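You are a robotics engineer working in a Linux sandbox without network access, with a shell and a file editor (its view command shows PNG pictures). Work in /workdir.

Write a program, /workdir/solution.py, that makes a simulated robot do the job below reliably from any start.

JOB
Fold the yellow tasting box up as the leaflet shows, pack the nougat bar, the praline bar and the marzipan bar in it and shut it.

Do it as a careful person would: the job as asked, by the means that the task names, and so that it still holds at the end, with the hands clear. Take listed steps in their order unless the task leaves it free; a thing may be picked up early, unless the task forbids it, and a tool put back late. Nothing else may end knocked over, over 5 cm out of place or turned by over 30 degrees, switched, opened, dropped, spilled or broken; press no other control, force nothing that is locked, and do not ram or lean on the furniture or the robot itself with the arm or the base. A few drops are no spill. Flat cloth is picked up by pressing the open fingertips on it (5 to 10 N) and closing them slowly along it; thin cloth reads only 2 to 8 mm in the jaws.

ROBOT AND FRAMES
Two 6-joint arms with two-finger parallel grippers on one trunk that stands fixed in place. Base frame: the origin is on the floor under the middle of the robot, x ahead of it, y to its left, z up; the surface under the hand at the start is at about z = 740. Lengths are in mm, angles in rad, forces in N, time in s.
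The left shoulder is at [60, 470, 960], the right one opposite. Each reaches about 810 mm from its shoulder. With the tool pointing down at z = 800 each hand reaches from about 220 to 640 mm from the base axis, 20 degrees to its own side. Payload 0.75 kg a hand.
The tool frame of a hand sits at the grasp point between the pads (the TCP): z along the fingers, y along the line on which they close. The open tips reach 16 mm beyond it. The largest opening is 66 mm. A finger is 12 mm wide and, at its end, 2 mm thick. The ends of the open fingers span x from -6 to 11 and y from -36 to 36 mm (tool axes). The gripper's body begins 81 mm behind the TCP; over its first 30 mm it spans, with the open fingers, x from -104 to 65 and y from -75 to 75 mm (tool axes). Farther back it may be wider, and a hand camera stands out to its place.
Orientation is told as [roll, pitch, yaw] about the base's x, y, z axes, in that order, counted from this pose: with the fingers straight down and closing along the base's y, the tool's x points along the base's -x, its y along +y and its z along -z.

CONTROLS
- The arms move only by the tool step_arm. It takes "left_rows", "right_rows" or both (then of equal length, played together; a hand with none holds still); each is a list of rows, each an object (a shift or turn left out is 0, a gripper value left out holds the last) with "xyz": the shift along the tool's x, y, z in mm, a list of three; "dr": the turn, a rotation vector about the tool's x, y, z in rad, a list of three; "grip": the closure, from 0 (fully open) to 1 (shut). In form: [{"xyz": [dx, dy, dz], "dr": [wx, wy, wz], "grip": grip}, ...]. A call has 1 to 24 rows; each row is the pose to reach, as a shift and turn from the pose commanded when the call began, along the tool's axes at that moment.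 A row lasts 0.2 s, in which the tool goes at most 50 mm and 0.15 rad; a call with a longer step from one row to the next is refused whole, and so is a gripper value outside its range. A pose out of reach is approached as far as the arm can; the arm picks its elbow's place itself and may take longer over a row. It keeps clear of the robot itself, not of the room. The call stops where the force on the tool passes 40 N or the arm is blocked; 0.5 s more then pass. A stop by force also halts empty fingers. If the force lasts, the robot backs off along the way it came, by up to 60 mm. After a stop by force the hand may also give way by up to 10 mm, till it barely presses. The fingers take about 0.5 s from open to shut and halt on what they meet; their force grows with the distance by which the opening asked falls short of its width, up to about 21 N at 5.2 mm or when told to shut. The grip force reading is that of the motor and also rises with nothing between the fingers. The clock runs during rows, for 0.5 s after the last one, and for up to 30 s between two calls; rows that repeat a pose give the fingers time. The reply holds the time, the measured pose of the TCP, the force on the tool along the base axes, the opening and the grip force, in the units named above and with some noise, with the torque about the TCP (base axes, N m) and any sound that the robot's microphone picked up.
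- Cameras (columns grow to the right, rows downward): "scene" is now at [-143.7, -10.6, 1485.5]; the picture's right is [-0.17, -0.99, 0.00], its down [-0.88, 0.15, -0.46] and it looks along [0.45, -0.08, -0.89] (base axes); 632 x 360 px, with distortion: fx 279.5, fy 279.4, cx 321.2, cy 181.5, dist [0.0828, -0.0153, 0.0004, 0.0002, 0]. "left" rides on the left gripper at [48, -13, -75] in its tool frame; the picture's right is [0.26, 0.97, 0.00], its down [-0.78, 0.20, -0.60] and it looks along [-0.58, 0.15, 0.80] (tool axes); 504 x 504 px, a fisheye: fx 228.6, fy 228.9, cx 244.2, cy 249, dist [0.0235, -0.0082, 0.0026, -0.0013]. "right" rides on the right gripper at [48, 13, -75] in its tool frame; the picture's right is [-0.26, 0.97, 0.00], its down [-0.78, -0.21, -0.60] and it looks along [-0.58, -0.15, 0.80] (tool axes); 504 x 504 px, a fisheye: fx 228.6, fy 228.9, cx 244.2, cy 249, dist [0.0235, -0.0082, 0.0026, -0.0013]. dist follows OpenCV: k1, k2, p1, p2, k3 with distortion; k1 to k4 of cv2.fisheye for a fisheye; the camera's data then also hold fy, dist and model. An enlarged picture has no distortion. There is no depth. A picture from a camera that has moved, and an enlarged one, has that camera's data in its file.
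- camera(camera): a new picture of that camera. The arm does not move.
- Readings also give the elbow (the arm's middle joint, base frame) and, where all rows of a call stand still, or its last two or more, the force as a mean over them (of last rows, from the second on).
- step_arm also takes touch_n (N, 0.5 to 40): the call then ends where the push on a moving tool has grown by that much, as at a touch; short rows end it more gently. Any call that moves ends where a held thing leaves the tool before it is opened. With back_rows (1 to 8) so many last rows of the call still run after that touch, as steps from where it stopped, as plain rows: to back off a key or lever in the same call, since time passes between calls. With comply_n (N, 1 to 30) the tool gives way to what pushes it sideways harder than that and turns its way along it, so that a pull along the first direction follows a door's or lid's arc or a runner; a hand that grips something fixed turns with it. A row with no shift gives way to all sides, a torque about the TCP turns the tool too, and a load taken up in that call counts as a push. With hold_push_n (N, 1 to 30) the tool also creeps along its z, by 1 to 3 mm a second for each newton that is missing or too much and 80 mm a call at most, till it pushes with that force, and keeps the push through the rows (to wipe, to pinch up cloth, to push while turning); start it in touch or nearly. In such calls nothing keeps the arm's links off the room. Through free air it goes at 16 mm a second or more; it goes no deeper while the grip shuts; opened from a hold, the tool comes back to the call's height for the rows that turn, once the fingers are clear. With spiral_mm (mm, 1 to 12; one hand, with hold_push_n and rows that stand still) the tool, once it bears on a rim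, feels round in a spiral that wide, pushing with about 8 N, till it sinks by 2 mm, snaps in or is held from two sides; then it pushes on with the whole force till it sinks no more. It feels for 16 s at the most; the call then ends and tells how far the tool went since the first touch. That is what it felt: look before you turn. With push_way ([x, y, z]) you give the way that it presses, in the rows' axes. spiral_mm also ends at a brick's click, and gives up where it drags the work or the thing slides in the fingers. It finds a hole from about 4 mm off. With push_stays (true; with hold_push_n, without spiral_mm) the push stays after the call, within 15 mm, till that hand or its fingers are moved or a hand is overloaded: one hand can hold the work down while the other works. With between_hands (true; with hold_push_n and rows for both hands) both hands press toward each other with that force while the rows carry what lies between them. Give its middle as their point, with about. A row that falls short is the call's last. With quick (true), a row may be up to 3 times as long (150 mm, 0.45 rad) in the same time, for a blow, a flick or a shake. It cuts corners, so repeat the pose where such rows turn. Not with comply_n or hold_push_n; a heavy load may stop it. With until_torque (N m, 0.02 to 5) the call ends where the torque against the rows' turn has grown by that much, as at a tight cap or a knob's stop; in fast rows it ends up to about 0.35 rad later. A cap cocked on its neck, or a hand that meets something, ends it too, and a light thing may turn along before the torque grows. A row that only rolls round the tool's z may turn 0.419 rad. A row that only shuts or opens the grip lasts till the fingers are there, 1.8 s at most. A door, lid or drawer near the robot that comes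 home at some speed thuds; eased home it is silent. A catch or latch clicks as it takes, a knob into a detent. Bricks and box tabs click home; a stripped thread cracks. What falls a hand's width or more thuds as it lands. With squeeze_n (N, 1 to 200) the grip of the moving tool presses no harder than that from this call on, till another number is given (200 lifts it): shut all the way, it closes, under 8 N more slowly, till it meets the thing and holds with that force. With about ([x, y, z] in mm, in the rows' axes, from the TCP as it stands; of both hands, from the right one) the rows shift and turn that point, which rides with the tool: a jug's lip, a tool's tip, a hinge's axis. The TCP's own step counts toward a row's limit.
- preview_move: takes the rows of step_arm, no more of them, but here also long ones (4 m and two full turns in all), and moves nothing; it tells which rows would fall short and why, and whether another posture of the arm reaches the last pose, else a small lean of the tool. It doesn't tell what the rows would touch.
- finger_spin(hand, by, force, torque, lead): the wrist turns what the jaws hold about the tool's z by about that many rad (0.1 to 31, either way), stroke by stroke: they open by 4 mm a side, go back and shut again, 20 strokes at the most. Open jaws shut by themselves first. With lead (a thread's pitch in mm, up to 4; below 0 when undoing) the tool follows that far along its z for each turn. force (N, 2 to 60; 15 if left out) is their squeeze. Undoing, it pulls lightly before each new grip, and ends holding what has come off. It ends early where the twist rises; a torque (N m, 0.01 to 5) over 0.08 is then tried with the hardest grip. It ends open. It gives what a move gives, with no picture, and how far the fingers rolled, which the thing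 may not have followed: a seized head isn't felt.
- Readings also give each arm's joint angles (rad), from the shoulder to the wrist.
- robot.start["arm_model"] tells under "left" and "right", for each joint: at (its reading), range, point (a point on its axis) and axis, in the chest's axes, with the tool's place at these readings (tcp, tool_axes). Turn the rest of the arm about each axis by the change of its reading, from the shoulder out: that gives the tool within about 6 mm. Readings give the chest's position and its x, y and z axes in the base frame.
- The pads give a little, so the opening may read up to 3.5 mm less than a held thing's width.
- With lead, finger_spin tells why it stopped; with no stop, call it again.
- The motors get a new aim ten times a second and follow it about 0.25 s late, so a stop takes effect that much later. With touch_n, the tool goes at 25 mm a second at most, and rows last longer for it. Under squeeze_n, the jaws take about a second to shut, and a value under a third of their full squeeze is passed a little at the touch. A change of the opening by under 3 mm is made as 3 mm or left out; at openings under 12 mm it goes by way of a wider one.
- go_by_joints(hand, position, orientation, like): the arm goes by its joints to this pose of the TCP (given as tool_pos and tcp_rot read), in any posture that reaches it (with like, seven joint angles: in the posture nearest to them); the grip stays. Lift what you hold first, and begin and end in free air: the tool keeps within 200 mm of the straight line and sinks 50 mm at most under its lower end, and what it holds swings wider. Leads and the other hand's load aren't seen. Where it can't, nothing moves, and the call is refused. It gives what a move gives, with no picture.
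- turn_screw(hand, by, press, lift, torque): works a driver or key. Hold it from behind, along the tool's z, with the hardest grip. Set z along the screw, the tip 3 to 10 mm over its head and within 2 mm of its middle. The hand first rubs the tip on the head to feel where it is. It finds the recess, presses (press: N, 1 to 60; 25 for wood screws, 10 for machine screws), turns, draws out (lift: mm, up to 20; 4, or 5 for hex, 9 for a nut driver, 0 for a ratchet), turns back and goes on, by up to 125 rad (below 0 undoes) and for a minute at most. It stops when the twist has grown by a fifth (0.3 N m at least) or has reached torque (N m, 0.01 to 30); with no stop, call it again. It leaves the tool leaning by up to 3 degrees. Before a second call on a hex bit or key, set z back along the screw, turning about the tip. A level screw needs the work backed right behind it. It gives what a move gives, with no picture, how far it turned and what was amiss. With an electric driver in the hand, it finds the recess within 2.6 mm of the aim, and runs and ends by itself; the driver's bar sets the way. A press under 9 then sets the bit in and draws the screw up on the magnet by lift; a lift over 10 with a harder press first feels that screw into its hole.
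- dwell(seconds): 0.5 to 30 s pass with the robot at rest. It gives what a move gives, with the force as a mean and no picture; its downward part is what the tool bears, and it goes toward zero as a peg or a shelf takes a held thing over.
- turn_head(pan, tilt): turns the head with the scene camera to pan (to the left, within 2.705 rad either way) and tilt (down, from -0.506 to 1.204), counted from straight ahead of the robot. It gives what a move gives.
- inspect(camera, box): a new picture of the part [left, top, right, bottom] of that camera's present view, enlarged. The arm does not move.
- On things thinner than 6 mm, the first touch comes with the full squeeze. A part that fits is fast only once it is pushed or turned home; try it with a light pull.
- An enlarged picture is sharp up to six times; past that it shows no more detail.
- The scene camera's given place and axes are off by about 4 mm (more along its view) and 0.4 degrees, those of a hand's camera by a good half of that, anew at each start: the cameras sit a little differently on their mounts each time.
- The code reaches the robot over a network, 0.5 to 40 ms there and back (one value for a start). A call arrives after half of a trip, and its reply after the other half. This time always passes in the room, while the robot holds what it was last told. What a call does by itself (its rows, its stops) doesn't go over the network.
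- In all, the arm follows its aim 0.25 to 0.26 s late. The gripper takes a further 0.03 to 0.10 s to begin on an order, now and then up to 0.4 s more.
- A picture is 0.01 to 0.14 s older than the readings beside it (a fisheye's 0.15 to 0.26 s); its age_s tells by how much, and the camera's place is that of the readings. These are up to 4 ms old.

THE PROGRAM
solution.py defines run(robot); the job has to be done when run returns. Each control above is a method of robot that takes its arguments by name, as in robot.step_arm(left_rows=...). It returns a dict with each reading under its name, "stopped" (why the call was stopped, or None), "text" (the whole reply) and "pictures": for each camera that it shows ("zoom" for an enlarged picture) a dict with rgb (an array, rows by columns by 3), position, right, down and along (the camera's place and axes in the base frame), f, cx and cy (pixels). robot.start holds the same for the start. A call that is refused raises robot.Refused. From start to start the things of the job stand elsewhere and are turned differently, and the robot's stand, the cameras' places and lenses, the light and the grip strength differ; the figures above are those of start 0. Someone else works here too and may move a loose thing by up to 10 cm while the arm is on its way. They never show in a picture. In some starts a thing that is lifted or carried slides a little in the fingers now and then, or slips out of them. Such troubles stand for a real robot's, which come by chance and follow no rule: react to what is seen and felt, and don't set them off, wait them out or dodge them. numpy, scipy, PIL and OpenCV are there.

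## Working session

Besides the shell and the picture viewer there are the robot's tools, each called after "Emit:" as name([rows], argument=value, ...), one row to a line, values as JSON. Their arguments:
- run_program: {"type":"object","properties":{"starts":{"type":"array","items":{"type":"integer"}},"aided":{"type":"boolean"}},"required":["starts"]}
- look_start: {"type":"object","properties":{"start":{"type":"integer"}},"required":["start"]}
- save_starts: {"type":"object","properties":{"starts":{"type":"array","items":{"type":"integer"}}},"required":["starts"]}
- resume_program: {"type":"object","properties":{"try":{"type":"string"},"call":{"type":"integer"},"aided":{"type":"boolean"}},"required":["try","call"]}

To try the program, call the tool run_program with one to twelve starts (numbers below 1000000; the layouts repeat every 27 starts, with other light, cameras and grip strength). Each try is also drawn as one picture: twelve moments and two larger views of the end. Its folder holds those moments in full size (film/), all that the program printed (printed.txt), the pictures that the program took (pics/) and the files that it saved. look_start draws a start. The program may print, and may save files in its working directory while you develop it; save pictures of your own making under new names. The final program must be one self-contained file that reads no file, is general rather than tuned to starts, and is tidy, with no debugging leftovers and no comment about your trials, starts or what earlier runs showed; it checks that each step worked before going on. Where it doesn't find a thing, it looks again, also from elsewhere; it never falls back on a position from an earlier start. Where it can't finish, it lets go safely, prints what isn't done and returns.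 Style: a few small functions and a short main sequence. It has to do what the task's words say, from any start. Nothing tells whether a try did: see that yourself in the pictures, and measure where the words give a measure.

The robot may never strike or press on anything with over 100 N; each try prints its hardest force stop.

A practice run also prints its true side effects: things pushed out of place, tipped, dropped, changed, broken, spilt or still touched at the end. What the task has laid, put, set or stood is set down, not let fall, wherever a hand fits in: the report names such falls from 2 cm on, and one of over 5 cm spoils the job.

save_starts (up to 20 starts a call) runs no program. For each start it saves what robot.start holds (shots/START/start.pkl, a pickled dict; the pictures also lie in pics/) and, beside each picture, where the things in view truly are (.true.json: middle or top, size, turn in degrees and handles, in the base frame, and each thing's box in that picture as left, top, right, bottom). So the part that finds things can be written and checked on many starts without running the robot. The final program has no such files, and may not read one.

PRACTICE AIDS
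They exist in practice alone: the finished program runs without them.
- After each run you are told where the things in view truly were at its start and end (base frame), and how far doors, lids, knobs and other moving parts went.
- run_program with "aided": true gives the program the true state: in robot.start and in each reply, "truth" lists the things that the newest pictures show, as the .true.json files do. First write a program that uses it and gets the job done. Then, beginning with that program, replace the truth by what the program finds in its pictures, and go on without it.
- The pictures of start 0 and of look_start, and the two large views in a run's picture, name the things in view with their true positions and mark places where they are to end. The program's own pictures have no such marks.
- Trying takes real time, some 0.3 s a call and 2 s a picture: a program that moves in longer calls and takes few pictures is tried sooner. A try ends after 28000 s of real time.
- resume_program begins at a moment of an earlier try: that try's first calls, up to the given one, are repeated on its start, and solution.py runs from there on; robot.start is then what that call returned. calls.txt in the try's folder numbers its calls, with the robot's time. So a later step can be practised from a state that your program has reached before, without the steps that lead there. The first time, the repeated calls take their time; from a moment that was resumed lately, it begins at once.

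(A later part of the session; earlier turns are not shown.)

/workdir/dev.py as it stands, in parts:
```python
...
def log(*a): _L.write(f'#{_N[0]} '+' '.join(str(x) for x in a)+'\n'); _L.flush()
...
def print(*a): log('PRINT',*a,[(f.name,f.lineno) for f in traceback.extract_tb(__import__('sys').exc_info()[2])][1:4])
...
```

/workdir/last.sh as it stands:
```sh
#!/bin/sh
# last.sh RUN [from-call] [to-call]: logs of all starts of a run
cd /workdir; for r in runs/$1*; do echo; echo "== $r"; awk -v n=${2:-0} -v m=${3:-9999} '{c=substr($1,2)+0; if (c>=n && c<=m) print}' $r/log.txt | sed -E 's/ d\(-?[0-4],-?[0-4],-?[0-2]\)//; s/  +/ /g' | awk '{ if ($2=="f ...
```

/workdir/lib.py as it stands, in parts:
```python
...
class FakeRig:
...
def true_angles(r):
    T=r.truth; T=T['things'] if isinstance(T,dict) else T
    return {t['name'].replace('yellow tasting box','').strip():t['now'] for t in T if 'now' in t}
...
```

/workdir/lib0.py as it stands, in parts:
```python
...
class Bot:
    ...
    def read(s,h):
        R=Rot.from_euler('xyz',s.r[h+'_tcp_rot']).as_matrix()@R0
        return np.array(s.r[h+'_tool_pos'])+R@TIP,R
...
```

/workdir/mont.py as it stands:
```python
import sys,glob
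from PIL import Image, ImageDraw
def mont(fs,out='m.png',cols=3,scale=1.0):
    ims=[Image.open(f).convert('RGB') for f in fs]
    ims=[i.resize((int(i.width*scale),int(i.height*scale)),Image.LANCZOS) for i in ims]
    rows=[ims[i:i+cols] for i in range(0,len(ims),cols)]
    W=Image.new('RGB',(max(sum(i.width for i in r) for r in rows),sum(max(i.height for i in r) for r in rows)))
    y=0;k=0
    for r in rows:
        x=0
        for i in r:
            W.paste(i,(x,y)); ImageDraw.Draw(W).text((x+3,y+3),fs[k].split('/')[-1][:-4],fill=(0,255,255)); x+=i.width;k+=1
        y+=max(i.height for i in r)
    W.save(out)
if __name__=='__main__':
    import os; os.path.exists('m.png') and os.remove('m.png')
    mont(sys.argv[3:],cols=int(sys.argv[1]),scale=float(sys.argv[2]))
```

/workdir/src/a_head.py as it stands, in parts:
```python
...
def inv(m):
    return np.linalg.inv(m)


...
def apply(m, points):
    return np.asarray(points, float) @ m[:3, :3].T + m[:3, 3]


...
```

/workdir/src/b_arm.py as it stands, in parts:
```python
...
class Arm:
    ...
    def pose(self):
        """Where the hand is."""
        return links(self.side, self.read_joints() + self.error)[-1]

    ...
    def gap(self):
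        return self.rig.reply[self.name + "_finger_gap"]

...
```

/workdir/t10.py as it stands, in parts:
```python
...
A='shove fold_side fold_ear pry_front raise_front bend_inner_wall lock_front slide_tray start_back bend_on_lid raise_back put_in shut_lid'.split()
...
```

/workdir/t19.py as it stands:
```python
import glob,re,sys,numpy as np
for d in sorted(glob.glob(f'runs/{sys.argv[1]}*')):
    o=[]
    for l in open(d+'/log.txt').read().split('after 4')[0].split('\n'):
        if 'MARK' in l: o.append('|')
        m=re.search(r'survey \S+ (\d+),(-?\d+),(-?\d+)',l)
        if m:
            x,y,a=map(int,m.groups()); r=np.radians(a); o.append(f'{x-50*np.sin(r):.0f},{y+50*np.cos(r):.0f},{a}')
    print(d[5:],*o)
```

Emit:
run_program(starts=[4,7,8,11,12,13], aided=true)

```text
start 4: the program ran to its end; ended at 894 s after 555 calls; force stops 0; side effects: none; picture: runs/098_start4/film.png
truly, at the start (base frame, mm): yellow tasting box middle [478.0, -55.0, 741.0], turned 7.0 degrees; nougat bar middle [370.0, -277.0, 750.0], turned 1.0 degrees; yellow tasting box inside top [478.0, -53.0, 743.0], turned 7.0 degrees; praline bar middle [570.0, -272.0, 750.0], turned -176.0 degrees; marzipan bar middle [487.0, 314.0, 750.0], turned -165.0 degrees; yellow tasting box left lid wing middle [369.0, 91.0, 741.0], turned to 0.0 degrees (shut 90.0, open 0.0); yellow tasting box left back ear middle [369.0, 12.0, 741.0], turned to 0.0 degrees (shut 90.0, open 0.0); yellow tasting box inner wall middle [493.0, -178.0, 741.0], turned to 0.0 degrees (shut 90.0, open 0.0); yellow tasting box lid middle [459.0, 99.0, 741.0], turned to -0.0 degrees (shut 90.0, open 0.0); yellow tasting box lid flap middle [450.0, 169.0, 741.0], turned to 0.0 degrees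 (shut 90.0, open 0.0); yellow tasting box wall top middle [490.0, -156.0, 741.0], turned to -0.0 degrees (shut 90.0, open 0.0); yellow tasting box left front ear middle [389.0, -147.0, 741.0], turned to 0.0 degrees (shut 90.0, open 0.0); yellow tasting box front wall middle [488.0, -135.0, 741.0], turned to -0.0 degrees (shut 90.0, open 0.0); yellow tasting box back wall middle [468.0, 25.0, 741.0], turned to -0.0 degrees (shut 90.0, open 0.0); yellow tasting box left side middle [378.0, -67.0, 741.0], turned to 0.0 degrees (shut 90.0, open 0.0); yellow tasting box right lid wing middle [548.0, 113.0, 741.0], turned to 0.0 degrees (shut 90.0, open 0.0)
truly, at the end (base frame, mm): yellow tasting box middle [384.0, -54.0, 741.0], turned 1.0 degrees; yellow tasting box inside top [384.0, -52.0, 743.0], turned 1.0 degrees; yellow tasting box wall top middle [385.0, -112.0, 779.0], turned to 88.5 degrees (shut 90.0, open 0.0); yellow tasting box front wall middle [385.0, -116.0, 760.0], turned to 89.2 degrees (shut 90.0, open 0.0); yellow tasting box inner wall middle [385.0, -108.0, 761.0], turned to 90.4 degrees (shut 90.0, open 0.0); yellow tasting box lid flap middle [385.0, -104.0, 758.0], turned to 82.3 degrees (shut 90.0, open 0.0); yellow tasting box left side middle [303.0, -55.0, 760.0], turned to 89.8 degrees (shut 90.0, open 0.0); yellow tasting box left lid wing middle [307.0, -49.0, 762.0], turned to 90.2 degrees (shut 90.0, open 0.0); yellow tasting box lid middle [384.0, -46.0, 775.0], turned to 96.7 degrees (shut 90.0, open 0.0); yellow tasting box right side middle [466.0, -53.0, 760.0], turned to 89.8 degrees (shut 90.0, open 0.0)
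truly, parts that move: yellow tasting box left lid wing turns from 90 (shut) to 0 (open) degrees: 0 at the start, -0.1 to 155 on the way, 90.2 at the end; yellow tasting box left back ear turns from 90 (shut) to 0 (open) degrees: 0 at the start, -1.8 to 147.8 on the way, 89.4 at the end; yellow tasting box inner wall turns from 90 (shut) to 0 (open) degrees: 0 at the start, 0 to 124.2 on the way, 90.4 at the end; yellow tasting box lid turns from 90 (shut) to 0 (open) degrees: -0 at the start, -0.7 to 96.7 on the way, 96.7 at the end; yellow tasting box lid flap turns from 90 (shut) to 0 (open) degrees: 0 at the start, 0 to 115.2 on the way, 82.3 at the end; yellow tasting box wall top turns from 90 (shut) to 0 (open) degrees: -0 at the start, -0 to 90.5 on the way, 88.5 at the end; yellow tasting box left front ear turns from 90 (shut) to 0 (open) degrees: 0 at the start, -1.8 to 148.1 on the way, 89.4 at the end; yellow tasting box front wall turns from 90 (shut) to 0 (open) degrees: -0 at the start, -0.4 to 90.8 on the way, 89.2 at the end

start 7: the program ran to its end; ended at 951 s after 593 calls; force stops 0; side effects: none; picture: runs/098_start7/film.png
truly, at the start (base frame, mm): yellow tasting box middle [479.0, 103.0, 741.0], turned 15.0 degrees; nougat bar middle [546.0, -268.0, 750.0], turned -113.0 degrees; yellow tasting box inside top [478.0, 105.0, 743.0], turned 15.0 degrees; praline bar middle [638.0, -196.0, 750.0], turned 121.0 degrees; marzipan bar middle [323.0, -6.0, 750.0], turned 88.0 degrees; yellow tasting box left side middle [382.0, 77.0, 741.0], turned to 0.0 degrees (shut 90.0, open 0.0); yellow tasting box left back ear middle [361.0, 153.0, 741.0], turned to 0.0 degrees (shut 90.0, open 0.0); yellow tasting box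 left front ear middle [404.0, -1.0, 741.0], turned to 0.0 degrees (shut 90.0, open 0.0); yellow tasting box left lid wing middle [350.0, 231.0, 741.0], turned to 0.0 degrees (shut 90.0, open 0.0); yellow tasting box back wall middle [457.0, 180.0, 741.0], turned to -0.0 degrees (shut 90.0, open 0.0); yellow tasting box front wall middle [500.0, 26.0, 741.0], turned to -0.0 degrees (shut 90.0, open 0.0); yellow tasting box lid middle [437.0, 253.0, 741.0], turned to -0.0 degrees (shut 90.0, open 0.0); yellow tasting box wall top middle [506.0, 5.0, 741.0], turned to -0.0 degrees (shut 90.0, open 0.0); yellow tasting box inner wall middle [511.0, -16.0, 741.0], turned to 0.0 degrees (shut 90.0, open 0.0); yellow tasting box lid flap middle [419.0, 321.0, 741.0], turned to 0.0 degrees (shut 90.0, open 0.0); yellow tasting box right side middle [575.0, 130.0, 741.0], turned to 0.0 degrees (shut 90.0, open 0.0)
truly, at the end (base frame, mm): yellow tasting box middle [379.0, -54.0, 741.0], turned 1.0 degrees; yellow tasting box inside top [379.0, -53.0, 743.0], turned 1.0 degrees; yellow tasting box wall top middle [379.0, -113.0, 779.0], turned to 84.6 degrees (shut 90.0, open 0.0); yellow tasting box front wall middle [379.0, -116.0, 760.0], turned to 89.2 degrees (shut 90.0, open 0.0); yellow tasting box inner wall middle [379.0, -109.0, 761.0], turned to 94.2 degrees (shut 90.0, open 0.0); yellow tasting box lid flap middle [379.0, -105.0, 758.0], turned to 83.3 degrees (shut 90.0, open 0.0); yellow tasting box left side middle [297.0, -55.0, 760.0], turned to 89.6 degrees (shut 90.0, open 0.0); yellow tasting box left lid wing middle [303.0, -50.0, 762.0], turned to 94.1 degrees (shut 90.0, open 0.0); yellow tasting box lid middle [379.0, -48.0, 775.0], turned to 96.1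 degrees (shut 90.0, open 0.0); class paper cup middle [303.0, 783.0, 788.0], turned -45.0 degrees
truly, parts that move: yellow tasting box left side turns from 90 (shut) to 0 (open) degrees: 0 at the start, -0.2 to 135.1 on the way, 89.6 at the end; yellow tasting box left back ear turns from 90 (shut) to 0 (open) degrees: 0 at the start, -1.6 to 148.1 on the way, 89.2 at the end; yellow tasting box left front ear turns from 90 (shut) to 0 (open) degrees: 0 at the start, -1.7 to 152 on the way, 89.4 at the end; yellow tasting box left lid wing turns from 90 (shut) to 0 (open) degrees: 0 at the start, -0.1 to 160.3 on the way, 94.1 at the end; yellow tasting box back wall turns from 90 (shut) to 0 (open) degrees: -0 at the start, -0.3 to 90.7 on the way, 87.3 at the end; yellow tasting box front wall turns from 90 (shut) to 0 (open) degrees: -0 at the start, -0.1 to 92.8 on the way, 89.2 at the end; yellow tasting box lid turns from 90 (shut) to 0 (open) degrees: -0 at the start, -0.2 to 96.1 on the way, 96.1 at the end; yellow tasting box wall top turns from 90 (shut) to 0 (open) degrees: -0 at the start, -0 to 86.5 on the way, 84.6 at the end

start 8: the program ran to its end; ended at 936 s after 573 calls; force stops 0; side effects: none; picture: runs/098_start8/film.png
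truly, at the start (base frame, mm): yellow tasting box middle [484.0, 77.0, 741.0], turned -33.0 degrees; nougat bar middle [575.0, -227.0, 750.0], turned -35.0 degrees; yellow tasting box inside top [485.0, 78.0, 743.0], turned -33.0 degrees; praline bar middle [377.0, -240.0, 750.0], turned -175.0 degrees; marzipan bar middle [394.0, 271.0, 750.0], turned 78.0 degrees; yellow tasting box left side middle [400.0, 132.0, 741.0], turned to 0.0 degrees (shut 90.0, open 0.0); yellow tasting box left front ear middle [356.0, 64.0, 741.0], turned to 0.0 degrees (shut 90.0, open 0.0); yellow tasting box left back ear middle [444.0, 198.0, 741.0], turned to 0.0 degrees (shut 90.0, open 0.0); yellow tasting box front wall middle [440.0, 10.0, 741.0], turned to -0.0 degrees (shut 90.0, open 0.0); yellow tasting box wall top middle [428.0, -9.0, 741.0], turned to -0.0 degrees (shut 90.0, open 0.0); yellow tasting box inner wall middle [417.0, -27.0, 741.0], turned to 0.0 degrees (shut 90.0, open 0.0); yellow tasting box back wall middle [528.0, 144.0, 741.0], turned to -0.0 degrees (shut 90.0, open 0.0); yellow tasting box left lid wing middle [495.0, 258.0, 741.0], turned to 0.0 degrees (shut 90.0, open 0.0); yellow tasting box right front ear middle [524.0, -45.0, 741.0], turned to -0.0 degrees (shut 90.0, open 0.0); yellow tasting box lid middle [569.0, 207.0, 741.0], turned to -0.0 degrees (shut 90.0, open 0.0); yellow tasting box right side middle [568.0, 22.0, 741.0], turned to 0.0 degrees (shut 90.0, open 0.0)
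truly, at the end (base frame, mm): yellow tasting box middle [382.0, -54.0, 741.0], turned 1.0 degrees; yellow tasting box inside top [382.0, -52.0, 743.0], turned 1.0 degrees; yellow tasting box wall top middle [383.0, -113.0, 778.0], turned to 92.5 degrees (shut 90.0, open 0.0); yellow tasting box front wall middle [383.0, -116.0, 760.0], turned to 89.2 degrees (shut 90.0, open 0.0); yellow tasting box inner wall middle [383.0, -109.0, 760.0], turned to 86.4 degrees (shut 90.0, open 0.0); yellow tasting box lid flap middle [383.0, -104.0, 758.0], turned to 83.4 degrees (shut 90.0, open 0.0); yellow tasting box left side middle [300.0, -55.0, 760.0], turned to 89.7 degrees (shut 90.0, open 0.0); yellow tasting box left lid wing middle [308.0, -50.0, 762.0], turned to 100.9 degrees (shut 90.0, open 0.0); yellow tasting box lid middle [382.0, -47.0, 775.0], turned to 96.0 degrees (shut 90.0, open 0.0); yellow tasting box right side middle [464.0, -52.0, 760.0], turned to 89.7 degrees (shut 90.0, open 0.0); yellow tasting box right lid wing middle [459.0, -47.0, 762.0], turned to 90.7 degrees (shut 90.0, open 0.0)
truly, parts that move: yellow tasting box left side turns from 90 (shut) to 0 (open) degrees: 0 at the start, -0.1 to 146 on the way, 89.7 at the end; yellow tasting box left front ear turns from 90 (shut) to 0 (open) degrees: 0 at the start, -27.9 to 149.5 on the way, 89.4 at the end; yellow tasting box left back ear turns from 90 (shut) to 0 (open) degrees: 0 at the start, -27.9 to 151.7 on the way, 89.3 at the end; yellow tasting box front wall turns from 90 (shut) to 0 (open) degrees: -0 at the start, -0 to 91 on the way, 89.2 at the end; yellow tasting box wall top turns from 90 (shut) to 0 (open) degrees: -0 at the start, -0 to 98 on the way, 92.5 at the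 end; yellow tasting box inner wall turns from 90 (shut) to 0 (open) degrees: 0 at the start, 0 to 109.8 on the way, 86.4 at the end; yellow tasting box back wall turns from 90 (shut) to 0 (open) degrees: -0 at the start, -0.2 to 91.2 on the way, 87.4 at the end; yellow tasting box left lid wing turns from 90 (shut) to 0 (open) degrees: 0 at the start, -0.1 to 172 on the way, 100.9 at the end

start 11: the program ran to its end; ended at 1020 s after 643 calls; force stops 2, the hardest at 40 N; side effects: none; picture: runs/098_start11/film.png
truly, at the start (base frame, mm): yellow tasting box middle [459.0, 37.0, 741.0], turned 4.0 degrees; nougat bar middle [412.0, -248.0, 750.0], turned 65.0 degrees; yellow tasting box inside top [459.0, 38.0, 743.0], turned 4.0 degrees; praline bar middle [643.0, -95.0, 750.0], turned -19.0 degrees; marzipan bar middle [499.0, 316.0, 750.0], turned -76.0 degrees; yellow tasting box left lid wing middle [357.0, 188.0, 741.0], turned to 0.0 degrees (shut 90.0, open 0.0); yellow tasting box lid middle [448.0, 192.0, 741.0], turned to -0.0 degrees (shut 90.0, open 0.0); yellow tasting box left back ear middle [353.0, 109.0, 741.0], turned to 0.0 degrees (shut 90.0, open 0.0); yellow tasting box lid flap middle [442.0, 262.0, 741.0], turned to 0.0 degrees (shut 90.0, open 0.0); yellow tasting box back wall middle [453.0, 117.0, 741.0], turned to -0.0 degrees (shut 90.0, open 0.0); yellow tasting box left side middle [359.0, 30.0, 741.0], turned to 0.0 degrees (shut 90.0, open 0.0); yellow tasting box right lid wing middle [538.0, 201.0, 741.0], turned to 0.0 degrees (shut 90.0, open 0.0); yellow tasting box left front ear middle [365.0, -51.0, 741.0], turned to 0.0 degrees (shut 90.0, open 0.0); yellow tasting box right back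 ear middle [553.0, 123.0, 741.0], turned to 0.0 degrees (shut 90.0, open 0.0); yellow tasting box inner wall middle [468.0, -87.0, 741.0], turned to 0.0 degrees (shut 90.0, open 0.0); yellow tasting box wall top middle [466.0, -65.0, 741.0], turned to -0.0 degrees (shut 90.0, open 0.0)
truly, at the end (base frame, mm): yellow tasting box middle [391.0, -53.0, 741.0], turned 1.0 degrees; yellow tasting box inside top [391.0, -52.0, 743.0], turned 1.0 degrees; yellow tasting box wall top middle [392.0, -112.0, 779.0], turned to 89.6 degrees (shut 90.0, open 0.0); yellow tasting box front wall middle [393.0, -115.0, 760.0], turned to 89.1 degrees (shut 90.0, open 0.0); yellow tasting box inner wall middle [392.0, -108.0, 760.0], turned to 89.4 degrees (shut 90.0, open 0.0); yellow tasting box lid flap middle [392.0, -104.0, 758.0], turned to 82.4 degrees (shut 90.0, open 0.0); yellow tasting box left side middle [310.0, -55.0, 760.0], turned to 89.8 degrees (shut 90.0, open 0.0); yellow tasting box left lid wing middle [314.0, -49.0, 762.0], turned to 90.7 degrees (shut 90.0, open 0.0); yellow tasting box lid middle [391.0, -46.0, 775.0], turned to 96.7 degrees (shut 90.0, open 0.0)
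truly, parts that move: yellow tasting box left lid wing turns from 90 (shut) to 0 (open) degrees: 0 at the start, -0.1 to 155.1 on the way, 90.7 at the end; yellow tasting box lid turns from 90 (shut) to 0 (open) degrees: -0 at the start, -0.1 to 96.7 on the way, 96.7 at the end; yellow tasting box left back ear turns from 90 (shut) to 0 (open) degrees: 0 at the start, -10.8 to 147.5 on the way, 89.2 at the end; yellow tasting box lid flap turns from 90 (shut) to 0 (open) degrees: 0 at the start, 0 to 114.9 on the way, 82.4 at the end; yellow tasting box back wall turns from 90 (shut) to 0 (open) degrees: -0 at the start, -0.2 to 90.8 on the way, 86.6 at the end; yellow tasting box left side turns from 90 (shut) to 0 (open) degrees: 0 at the start, -0.1 to 139.2 on the way, 89.8 at the end; yellow tasting box right lid wing turns from 90 (shut) to 0 (open) degrees: 0 at the start, 0 to 167.5 on the way, 98.6 at the end; yellow tasting box left front ear turns from 90 (shut) to 0 (open) degrees: 0 at the start, -10.8 to 146.8 on the way, 89.4 at the end

start 12: the program ran to its end; ended at 1224 s after 788 calls; force stops 1, the hardest at 41 N; side effects: none; picture: runs/098_start12/film.png
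truly, at the start (base frame, mm): yellow tasting box middle [445.0, 135.0, 741.0], turned 147.0 degrees; nougat bar middle [435.0, -317.0, 750.0], turned -154.0 degrees; yellow tasting box inside top [444.0, 134.0, 743.0], turned 147.0 degrees; praline bar middle [574.0, -256.0, 750.0], turned 165.0 degrees; marzipan bar middle [468.0, 396.0, 750.0], turned 25.0 degrees; yellow tasting box lid flap middle [321.0, -54.0, 741.0], turned to 0.0 degrees (shut 90.0, open 0.0); yellow tasting box right side middle [361.0, 190.0, 741.0], turned to 0.0 degrees (shut 90.0, open 0.0); yellow tasting box right front ear middle [405.0, 258.0, 741.0], turned to 0.0 degrees (shut 90.0, open 0.0); yellow tasting box left lid wing middle [434.0, -46.0, 741.0], turned to 0.0 degrees (shut 90.0, open 0.0); yellow tasting box right back ear middle [318.0, 123.0, 741.0], turned to 0.0 degrees (shut 90.0, open 0.0); yellow tasting box lid middle [360.0, 5.0, 741.0], turned to -0.0 degrees (shut 90.0, open 0.0); yellow tasting box front wall middle [489.0, 203.0, 741.0], turned to -0.0 degrees (shut 90.0, open 0.0); yellow tasting box back wall middle [401.0, 68.0, 741.0], turned to -0.0 degrees (shut 90.0, open 0.0); yellow tasting box wall top middle [500.0, 221.0, 741.0], turned to -0.0 degrees (shut 90.0, open 0.0); yellow tasting box inner wall middle [512.0, 239.0, 741.0], turned to 0.0 degrees (shut 90.0, open 0.0); yellow tasting box right lid wing middle [283.0, 53.0, 741.0], turned to 0.0 degrees (shut 90.0, open 0.0)
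truly, at the end (base frame, mm): yellow tasting box middle [390.0, -54.0, 741.0], turned 1.0 degrees; yellow tasting box inside top [390.0, -52.0, 743.0], turned 1.0 degrees; yellow tasting box wall top middle [390.0, -112.0, 778.0], turned to 91.9 degrees (shut 90.0, open 0.0); yellow tasting box front wall middle [390.0, -115.0, 760.0], turned to 89.2 degrees (shut 90.0, open 0.0); yellow tasting box inner wall middle [390.0, -108.0, 760.0], turned to 87.0 degrees (shut 90.0, open 0.0); yellow tasting box lid flap middle [390.0, -104.0, 758.0], turned to 82.0 degrees (shut 90.0, open 0.0); yellow tasting box left side middle [308.0, -55.0, 760.0], turned to 89.8 degrees (shut 90.0, open 0.0); yellow tasting box left lid wing middle [313.0, -49.0, 762.0], turned to 93.7 degrees (shut 90.0, open 0.0); yellow tasting box lid middle [390.0, -46.0, 775.0], turned to 97.0 degrees (shut 90.0, open 0.0)
truly, parts that move: yellow tasting box lid flap turns from 90 (shut) to 0 (open) degrees: 0 at the start, 0 to 111.6 on the way, 82 at the end; yellow tasting box right side turns from 90 (shut) to 0 (open) degrees: 0 at the start, -0.1 to 139.8 on the way, 89.8 at the end; yellow tasting box right front ear turns from 90 (shut) to 0 (open) degrees: 0 at the start, -11.9 to 151.2 on the way, 89.5 at the end; yellow tasting box left lid wing turns from 90 (shut) to 0 (open) degrees: 0 at the start, 0 to 161.3 on the way, 93.7 at the end; yellow tasting box right back ear turns from 90 (shut) to 0 (open) degrees: 0 at the start, -11.9 to 147.5 on the way, 89.2 at the end; yellow tasting box lid turns from 90 (shut) to 0 (open) degrees: -0 at the start, -0.1 to 97 on the way, 97 at the end; yellow tasting box front wall turns from 90 (shut) to 0 (open) degrees: -0 at the start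, -0.2 to 93.5 on the way, 89.2 at the end; yellow tasting box back wall turns from 90 (shut) to 0 (open) degrees: -0 at the start, -0.1 to 90.8 on the way, 86.3 at the end

start 13: the program ran to its end; ended at 634 s after 381 calls; force stops 1, the hardest at 46 N; side effects: none; picture: runs/098_start13/film.png
truly, at the start (base frame, mm): yellow tasting box middle [424.0, -48.0, 741.0], turned 165.0 degrees; nougat bar middle [388.0, -400.0, 750.0], turned -141.0 degrees; yellow tasting box inside top [423.0, -50.0, 743.0], turned 165.0 degrees; praline bar middle [542.0, -318.0, 750.0], turned -65.0 degrees; marzipan bar middle [591.0, 279.0, 750.0], turned -104.0 degrees; yellow tasting box right front ear middle [348.0, 55.0, 741.0], turned to -0.0 degrees (shut 90.0, open 0.0); yellow tasting box inner wall middle [455.0, 71.0, 741.0], turned to 0.0 degrees (shut 90.0, open 0.0); yellow tasting box wall top middle [450.0, 50.0, 741.0], turned to -0.0 degrees (shut 90.0, open 0.0); yellow tasting box front wall middle [444.0, 29.0, 741.0], turned to -0.0 degrees (shut 90.0, open 0.0); yellow tasting box right side middle [327.0, -23.0, 741.0], turned to 0.0 degrees (shut 90.0, open 0.0); yellow tasting box lid flap middle [366.0, -267.0, 741.0], turned to 0.0 degrees (shut 90.0, open 0.0); yellow tasting box right back ear middle [307.0, -100.0, 741.0], turned to 0.0 degrees (shut 90.0, open 0.0); yellow tasting box lid middle [384.0, -199.0, 741.0], turned to -0.0 degrees (shut 90.0, open 0.0); yellow tasting box right lid wing middle [296.0, -178.0, 741.0], turned to 0.0 degrees (shut 90.0, open 0.0); yellow tasting box left front ear middle [541.0, 5.0, 741.0], turned to 0.0 degrees (shut 90.0, open 0.0); yellow tasting box back wall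 middle [403.0, -126.0, 741.0], turned to -0.0 degrees (shut 90.0, open 0.0)
truly, at the end (base frame, mm): yellow tasting box middle [393.0, -50.0, 741.0], turned 1.0 degrees; nougat bar middle [388.0, -400.0, 750.0], turned -141.0 degrees; yellow tasting box inside top [393.0, -48.0, 743.0], turned 1.0 degrees; praline bar middle [542.0, -318.0, 750.0], turned -65.0 degrees; marzipan bar middle [591.0, 279.0, 750.0], turned -104.0 degrees; yellow tasting box lid flap middle [390.0, 132.0, 844.0], turned to 55.7 degrees (shut 90.0, open 0.0); yellow tasting box left lid wing middle [301.0, 88.0, 798.0], turned to 1.3 degrees (shut 90.0, open 0.0); yellow tasting box wall top middle [393.0, -109.0, 779.0], turned to 84.4 degrees (shut 90.0, open 0.0); yellow tasting box left front ear middle [334.0, -109.0, 760.0], turned to 89.4 degrees (shut 90.0, open 0.0); yellow tasting box lid middle [391.0, 87.0, 796.0], turned to 0.1 degrees (shut 90.0, open 0.0); yellow tasting box front wall middle [393.0, -112.0, 760.0], turned to 89.2 degrees (shut 90.0, open 0.0); yellow tasting box inner wall middle [393.0, -105.0, 761.0], turned to 94.4 degrees (shut 90.0, open 0.0); yellow tasting box right lid wing middle [481.0, 90.0, 798.0], turned to 0.2 degrees (shut 90.0, open 0.0); yellow tasting box left side middle [311.0, -51.0, 760.0], turned to 88.7 degrees (shut 90.0, open 0.0)
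truly, parts that move: yellow tasting box right front ear turns from 90 (shut) to 0 (open) degrees: -0 at the start, -6.2 to 148 on the way, 89.4 at the end; yellow tasting box inner wall turns from 90 (shut) to 0 (open) degrees: 0 at the start, 0 to 110.2 on the way, 94.4 at the end; yellow tasting box wall top turns from 90 (shut) to 0 (open) degrees: -0 at the start, -0 to 90.3 on the way, 84.4 at the end; yellow tasting box front wall turns from 90 (shut) to 0 (open) degrees: -0 at the start, -0.1 to 93 on the way, 89.2 at the end; yellow tasting box right side turns from 90 (shut) to 0 (open) degrees: 0 at the start, -0.1 to 137.1 on the way, 88.7 at the end; yellow tasting box lid flap turns from 90 (shut) to 0 (open) degrees: 0 at the start, 0 to 98.7 on the way, 55.7 at the end; yellow tasting box right back ear turns from 90 (shut) to 0 (open) degrees: 0 at the start, -6.2 to 148.1 on the way, 83.2 at the end; yellow tasting box lid turns from 90 (shut) to 0 (open) degrees: -0 at the start, -0.2 to 9.4 on the way, 0.1 at the end
```

```bash
cd /workdir; python3 sm.py 098 | cut -c1-1500; python3 t19.py 098 | cut -d'|' -f1-2
```

```text
098_start4 #23slide #33slide #46side=84 #88side=80 #116ear=84 #133ear=84 #149ear=83 #166ear=84 #182slide #193raise #216bend #234lock #276slide #290back #310onlid=52 #337slide #343slide #355onlid #387slide #393onlid #425slide #434in #461in #486in #512slide #526shut=97 DONE #555
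098_start7 #24aside #40slide #50slide #60slide #73side=81 #115side=80 #145ear=86 #162ear=84 #178ear=84 #195ear=82 #211slide #221raise #244bend #262lock #296slide #310back #330onlid=56 #356slide #362slide #376onlid #406slide #412onlid #444slide #453in #476in <<the praline bar has slipped out [(put_in, 1355), (require, 26)]>> #505in #527in #551slide #565shut=96 DONE #593
098_start8 #22aside #41aside #59aside #74slide #84slide #94slide #107side=82 #146side=87 #175ear=85 #192ear=86 #208ear=84 #225ear=84 #241slide #252raise #275bend #292lock #325slide #336back #356onlid=65/87(mis0.32!) #384slide #395onlid=101(mis0.34!) #429onlid=91/105(mis0.34!) #465in #488in #511in #534slide #545shut=96 DONE #573
098_start11 #22aside #39aside #55slide #65slide #75slide #88side=83 #127side=83 #157ear=83 #174ear=83 #190ear=85 #207ear=84 #223slide #234raise #257bend #274lock <<stopped in row 1 (right hand):  at 40 N  [(lock_front, 1158), (roll_front, 1144), (track, 259)]>> #299slide #311lock <<stopped in row 1 (right hand):  at 40 N  [(lock_front, 1158), (roll_front, 1144), (track, 259)]>> #336slide #347lock #380slide #394back #414onlid=57/85(mis0.32!) #444slide #456onlid=91(mis0.33!) #490onlid=99(mis0.36!) #527in #553in #580in #604slide #615shut=97 DONE #643
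098_start12 #23slide #33slide #43slide #53slide #66side=83 #106side=83 #136ear=85 #153ear=83 #169ear=85 #186ear=84 #202slide #213raise #236bend #256lock <<stopped in row 2 (right hand):  at 41 N  [(lock_front, 1158), (roll_front, 1144), (track, 259)]>> #280slide #291lock #327slide #339back #359onlid=64/112(mis0.32!) #390slide #404onlid=95(mis0.36!) #438onlid <<the left hand cannot reach there [(bend_on_lid, 1186), (move, 253), (_p, 1702)]>> #455onlid(mis0.37!) #490onlid=87/105(mis0.35!) #523slide #537in <<the nougat bar has been moved [(put_in, 1351), (pick, 1316), (come_over, 1297)]>> #552in #579in #605in(mis0.90!) #629slide #642in <<the marzipan bar has been moved [(put_in, 1351), (pick, 1316), (come_over, 1297)]>> #655in <<the box is not as it was [(put_in, 1354), (look, 1634), (look, 744)]>>(mis0.46!) #681in <<the box is not as it was [(put_in, 1354), (look, 1634), (look, 744)]>>(mis0.46!) #710slide #722in #746slide #760shut=97 DONE #788
098_start13 #23slide #33slide #43slide #53slide #66side=82 #105side=85 #135ear=85 #152ear=86 #168ear=84 #185ear=84 #201slide #211raise #234bend #253lock <<stopped in row 2 (right hand):  at 46 N  [(lock_front, 1158), (roll_front, 1144), (track, 259)]>> #277lock #310slide #324back #344onlid=56 #370slide 
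   #381 EXC  EXC [('experiment', 1705), ('steps', 1658), ('fold_lid', 1499), ('set_out', 1419), ('survey', 1638), ('survey', 729)] Trouble('the box is not found')
098_start11 456,87,4 | 431,5,5 431,4,-54 427,6,-88 
098_start12 418,93,147 | 432,9,147 444,-1,-159 436,2,-99 432,1,-91 
098_start13 411,-96,165 | 433,-5,164 433,-0,-135 436,-1,-91 433,4,-89 
098_start4 472,-5,7 | 432,-4,-53 432,-0,-87 
098_start7 466,151,15 | 426,8,17 427,-0,-44 425,2,-89 
098_start8 511,119,-33 | 434,8,-34 434,8,-88 427,6,-89 
```

```bash
cd /workdir; cp -r src src_098; W=700 ./last.sh 098_start13 344 400; W=600 ./last.sh 098_start12 436 745 | sed 's/ WT=[0-9/]*//g; s/ IW=[0-9/]*//g'; python3 mont.py 3 0.7 runs/098_start13/v370.jpg runs/098_start13/v381.jpg $(ls runs/098_start12/v6[0-9][0-9].jpg | tail -7)
```

```text
== runs/098_start13
 | survey 0.04 390,-47,0 d(-3,-8,-0) WT=84
#344 MARK after 5 fold_back t 573.4 real 752
#344 bend_on_lid left lid flap 95 (0, 162) 90 | look r [-2,0,-2] 0.01 390,-47,0 d(-3,-8,-1) BW=39 (13,4)/(12,5) | look l [-1,0,0] 0.01 393,-37,1 tilt35 d(-7,-19,-1) flap=24 BW=35 (16,1)/(14,1) (17,14)/(18,15) | peek 393,-38,1 tilt35 d(-7,-18,-1) flap=98/26 | survey 0.03 393,-38,1 tilt35 d(-4,-17,-0) flap=56
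#370 slide | look r [0,-1,-1] 0.02 393,-38,1 tilt35 d(-5,-16,-1) | survey 0.08! 0.08! 0.08! 393,-50,1 d(-3,-15,-1)
#381 EXC [('experiment', 1705), ('steps', 1658), ('fold_lid', 1499), ('set_out', 1419), ('survey', 1638), ('survey', 729)] Trouble('the box is not found')

== runs/098_start12
 | survey 0.36! 0.07 383,-4,-90 d(-7,-5,-1) LLW=95
#438 bend_on_lid right right lid wing 155 (20, 160) 22 | look l [-2,-1,-4] 0.02 383,-4,-90 d(-7,-4,-1) flap=63/105 (16,2)/(12,5)
#446 PRINT bend_on_lid: the left hand cannot reach there [('bend_on_lid', 1186), ('move', 253), ('_p', 1702)] | peek NEAR 14 finger-finger 449 | survey 0.07 382,1,-90 d(-6,-5,-0)
#455 bend_on_lid right right lid wing 155 (20, 160) 22 | look l [0,0,0] 0.02 382,1,-90 d(-7,-4,-1) flap=63/105 LLW=95/103 (18,2)/(12,5) | look r [-3,-3,-4] 0.02 394,10,-91 tilt35 d(-21,-5,-1) RLW=19 flap=63/97 LLW=95/103 (17,-2)/(14,1) (18,5)/(18,15) (15,10)/(18,15) (11,15)/(18,15) | peek 393,12,-91 tilt35 d(-20,-7,-1) RLW=39/20 flap=63/97 LLW=95/103 | peek NEAR 7 finger-finger 480 | survey 0.37! 0.06 383,12,-91 d(-7,-5,-1) LLW=95/103
#490 bend_on_lid right right lid wing 155 (20, 160) 22 | look l [0,-1,1] 0.02 383,12,-91 d(-7,-5,-0) flap=63/97 LLW=95/103 (14,1)/(12,5) | look r [1,0,0] 0.01 395,12,-91 tilt35 d(-20,-4,-1) flap=63/95 LLW=95/104 (14,-2)/(14,1) (16,14)/(18,15) | peek 395,12,-91 tilt35 d(-20,-4,-1) RLW=148/38 flap=63/95 LLW=95/104 | peek NEAR 11 finger-finger 513 | survey 0.35! 0.05 386,12,-91 d(-7,-5,-0) LLW=95/104 RLW=87/105
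#523 MARK after 6 fold_lid t 856.7 real 1098
#523 slide | look r [2,4,3] 0.01 386,12,-91 d(-8,-7,-0) LLW=95/106 | survey 0.04 376,7,-89 d(-6,-5,-1) LLW=95/106 RLW=87/105
#535 bar nougat [ 427. -321.] nou(435,-317,750,-154) pra(574,-256,750,165) mar(468,396,750,25)
#537 put_in nougat 45
#542 PRINT put_in: the nougat bar has been moved [('put_in', 1351), ('pick', 1316), ('come_over', 1297)] | survey 0.04 376,7,-89 d(-6,-5,-1) LLW=95/106 RLW=87/105
#552 bar nougat [ 373. -316.] nou(381,-312,750,-150) pra(574,-256,750,165) mar(468,396,750,25)
#552 put_in nougat 45 | look r [1,-2,3] 0.02 376,7,-89 d(-7,-6,-1) RLW=87/105 | survey 0.05 376,5,-89 d(-7,-4,-1) LLW=95/105 RLW=87/105
#579 bar nougat [376. -43.] nou(379,-38,753,-90) pra(574,-256,750,165) mar(468,396,750,25)
#579 put_in praline 0 | look r [0,0,1] 0.03 376,5,-89 d(-8,-6,-1) RLW=87/105 | survey 0.04 376,1,-89 d(-7,-5,-1) RLW=87/105 LLW=95/103
#605 put_in marzipan -45 | look l [4,1,10] 0.01 376,1,-89 d(-6,-6,-1) LLW=95/103 | survey 0.90! 0.06 379,-65,-89 d(-7,-4,-0) RLW=87/105
#629 slide | look r [1,4,-1] 0.02 379,-65,-89 d(-8,-6,-1) LS=92 LBE=86 | survey 0.04 373,7,-90 d(-6,-5,-0) LLW=95/104 RLW=87/105
#642 put_in marzipan -45
#645 PRINT put_in: the marzipan bar has been moved [('put_in', 1351), ('pick', 1316), ('come_over', 1297)] | survey 0.05 373,7,-90 d(-6,-5,-0) LLW=95/104 RLW=87/105
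#655 put_in marzipan -45 | look l [0,0,0] 0.30! 365,41,-90 tilt7 d(2,-39,-0) LS=88 LBE=83 LLW=95/104
#668 PRINT put_in: the box is not as it was [('put_in', 1354), ('look', 1634), ('look', 744)] | survey 0.46! 0.04 365,41,-90 d(-7,-4,-0) LLW=95/104 RLW=87/105
#681 put_in marzipan -45 | look l [0,0,0] 0.33! 357,75,-90 tilt8 d(1,-38,-0) LLW=95/104
#697 PRINT put_in: the box is not as it was [('put_in', 1354), ('look', 1634), ('look', 744)] | survey 0.46! 0.04 358,75,-90 d(-5,-4,-0) LLW=95/104
#710 slide | look r [0,0,-2] 0.02 358,75,-90 d(-6,-4,-1) | survey 0.04 376,5,-89 d(-7,-4,-1) LLW=95/104 RLW=87/105
#722 put_in marzipan -45 | look l [-4,1,-6] 0.02 376,5,-89 d(-8,-2,-1) LLW=95/104 | survey 0.05 376,4,-89 d(-6,-4,-1) LLW=95/104 RLW=87/105
```

View /workdir/m.png

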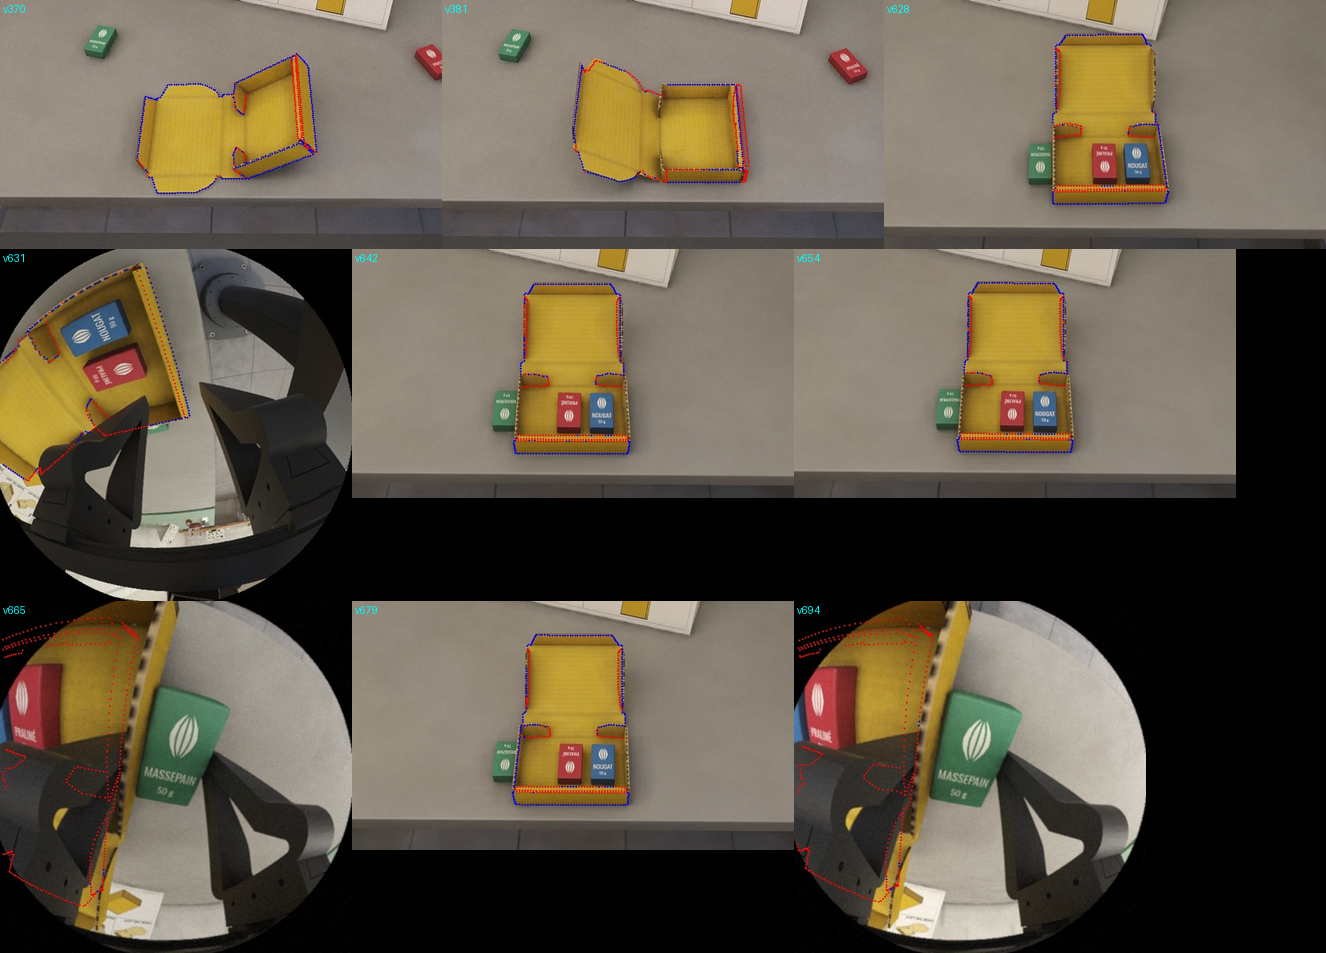

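```bash
cd /workdir; python3 - <<'E'
from lib import *
import re
for run,a,b,h in ('098_start7',483,490,'right'),('098_start12',613,622,'left'):
    print(run,*[f"{n}:z{getattr(r,h).pose()[2,3]-740:.0f} g{getattr(r,h).gap():.0f} {(r.reply['stopped'] or '')[:70]}" for n in range(a,b) for r in [FakeRig(run,n)]])
for d in sorted(glob.glob('runs/098*')):
    T=open(d+'/log.txt').read(); name=d[5:]
    for m in re.finditer(r'#(\d+) lock_front\n(.*?)survey',T,re.S):
        k=re.findall(r'#(\d+)  look r \S+ \S+ \S+ \S+(.*)',m[2]); n=int(k[0][0]); o=[]
        for c in range(n+2,n+12):
            r=FakeRig(name,c); x=r.right; M=inv(r.box.pose); p=apply(M@x.pose(),-x.gap()/2*Y)
            o.append(f'{p[1]:.0f},{p[2]:.0f}:{np.linalg.norm(r.reply["right_ft_force"]):.0f}')
            if r.reply['stopped']: o.append('STOP'); break
        r=FakeRig(name,n); A=true_angles(r)
        print(name[4:],[round(A.get(k,-1)) for k in('front wall','wall top','inner wall','right side','right front ear','left side','left front ear')],*o)
E
```

```text
098_start7 483:z7 g56  484:z7 g56  485:z7 g56  486:z7 g35  487:z31 g35  488:z39 g19 stopped in row 19 (right hand): the held thing left the tool; the comm 489:z39 g3 
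098_start12 613:z36 g34  614:z35 g34  615:z46 g34  616:z57 g34  617:z51 g34  618:z50 g34  619:z50 g34  620:z50 g34  621:z50 g34 
start11 [39, 50, 1, 83, 85, 76, 83] -81,57:14 -57,61:15 -46,57:13 -37,50:19 -33,46:29 -32,44:37 -32,45:7 STOP
start11 [52, 50, 14, 83, 85, 77, 83] -79,57:13 -57,61:14 -45,56:14 -35,48:16 -34,45:34 -33,44:39 -33,45:8 STOP
start11 [53, 50, 22, 83, 85, 80, 83] -78,57:14 -57,61:14 -45,55:14 -36,46:16 -33,42:21 -33,38:24 -39,21:14 -40,19:13 -39,8:6 -54,7:15
start12 [44, 45, 1, 84, 85, 76, 85] -80,55:13 -58,60:13 -45,56:14 -38,52:20 -36,45:36 -34,45:5 STOP
start12 [52, 45, 13, 83, 85, 80, 85] -80,56:12 -57,60:13 -45,54:11 -37,46:14 -36,41:24 -36,28:11 -41,25:11 -39,18:11 -35,9:7 -54,6:14
start13 [46, 42, 2, 82, 83, 78, 85] -79,56:12 -58,61:13 -43,55:14 -38,50:24 -36,45:35 -35,46:7 STOP
start13 [52, 42, 17, 82, 83, 82, 85] -80,56:13 -57,59:9 -44,54:14 -39,47:14 -37,43:24 -39,23:9 -40,22:11 -38,20:11 -34,14:11 -52,13:10
start4 [36, 6, 47, 83, 83, 78, 83] -83,57:13 -56,60:12 -45,55:12 -37,45:14 -37,36:16 -35,33:15 -36,30:16 -35,26:16 -32,19:17 -34,12:20
start7 [45, 42, 1, 81, 84, 78, 86] -81,57:13 -58,60:14 -44,55:14 -36,48:23 -35,43:30 -33,40:36 -36,24:16 -37,19:17 -38,16:18 -54,14:11
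start8 [44, 46, 1, 82, 84, 80, 84] -79,58:14 -56,61:15 -44,55:14 -35,48:13 -36,37:14 -36,27:9 -40,25:14 -39,20:14 -35,14:7 -43,13:16
```

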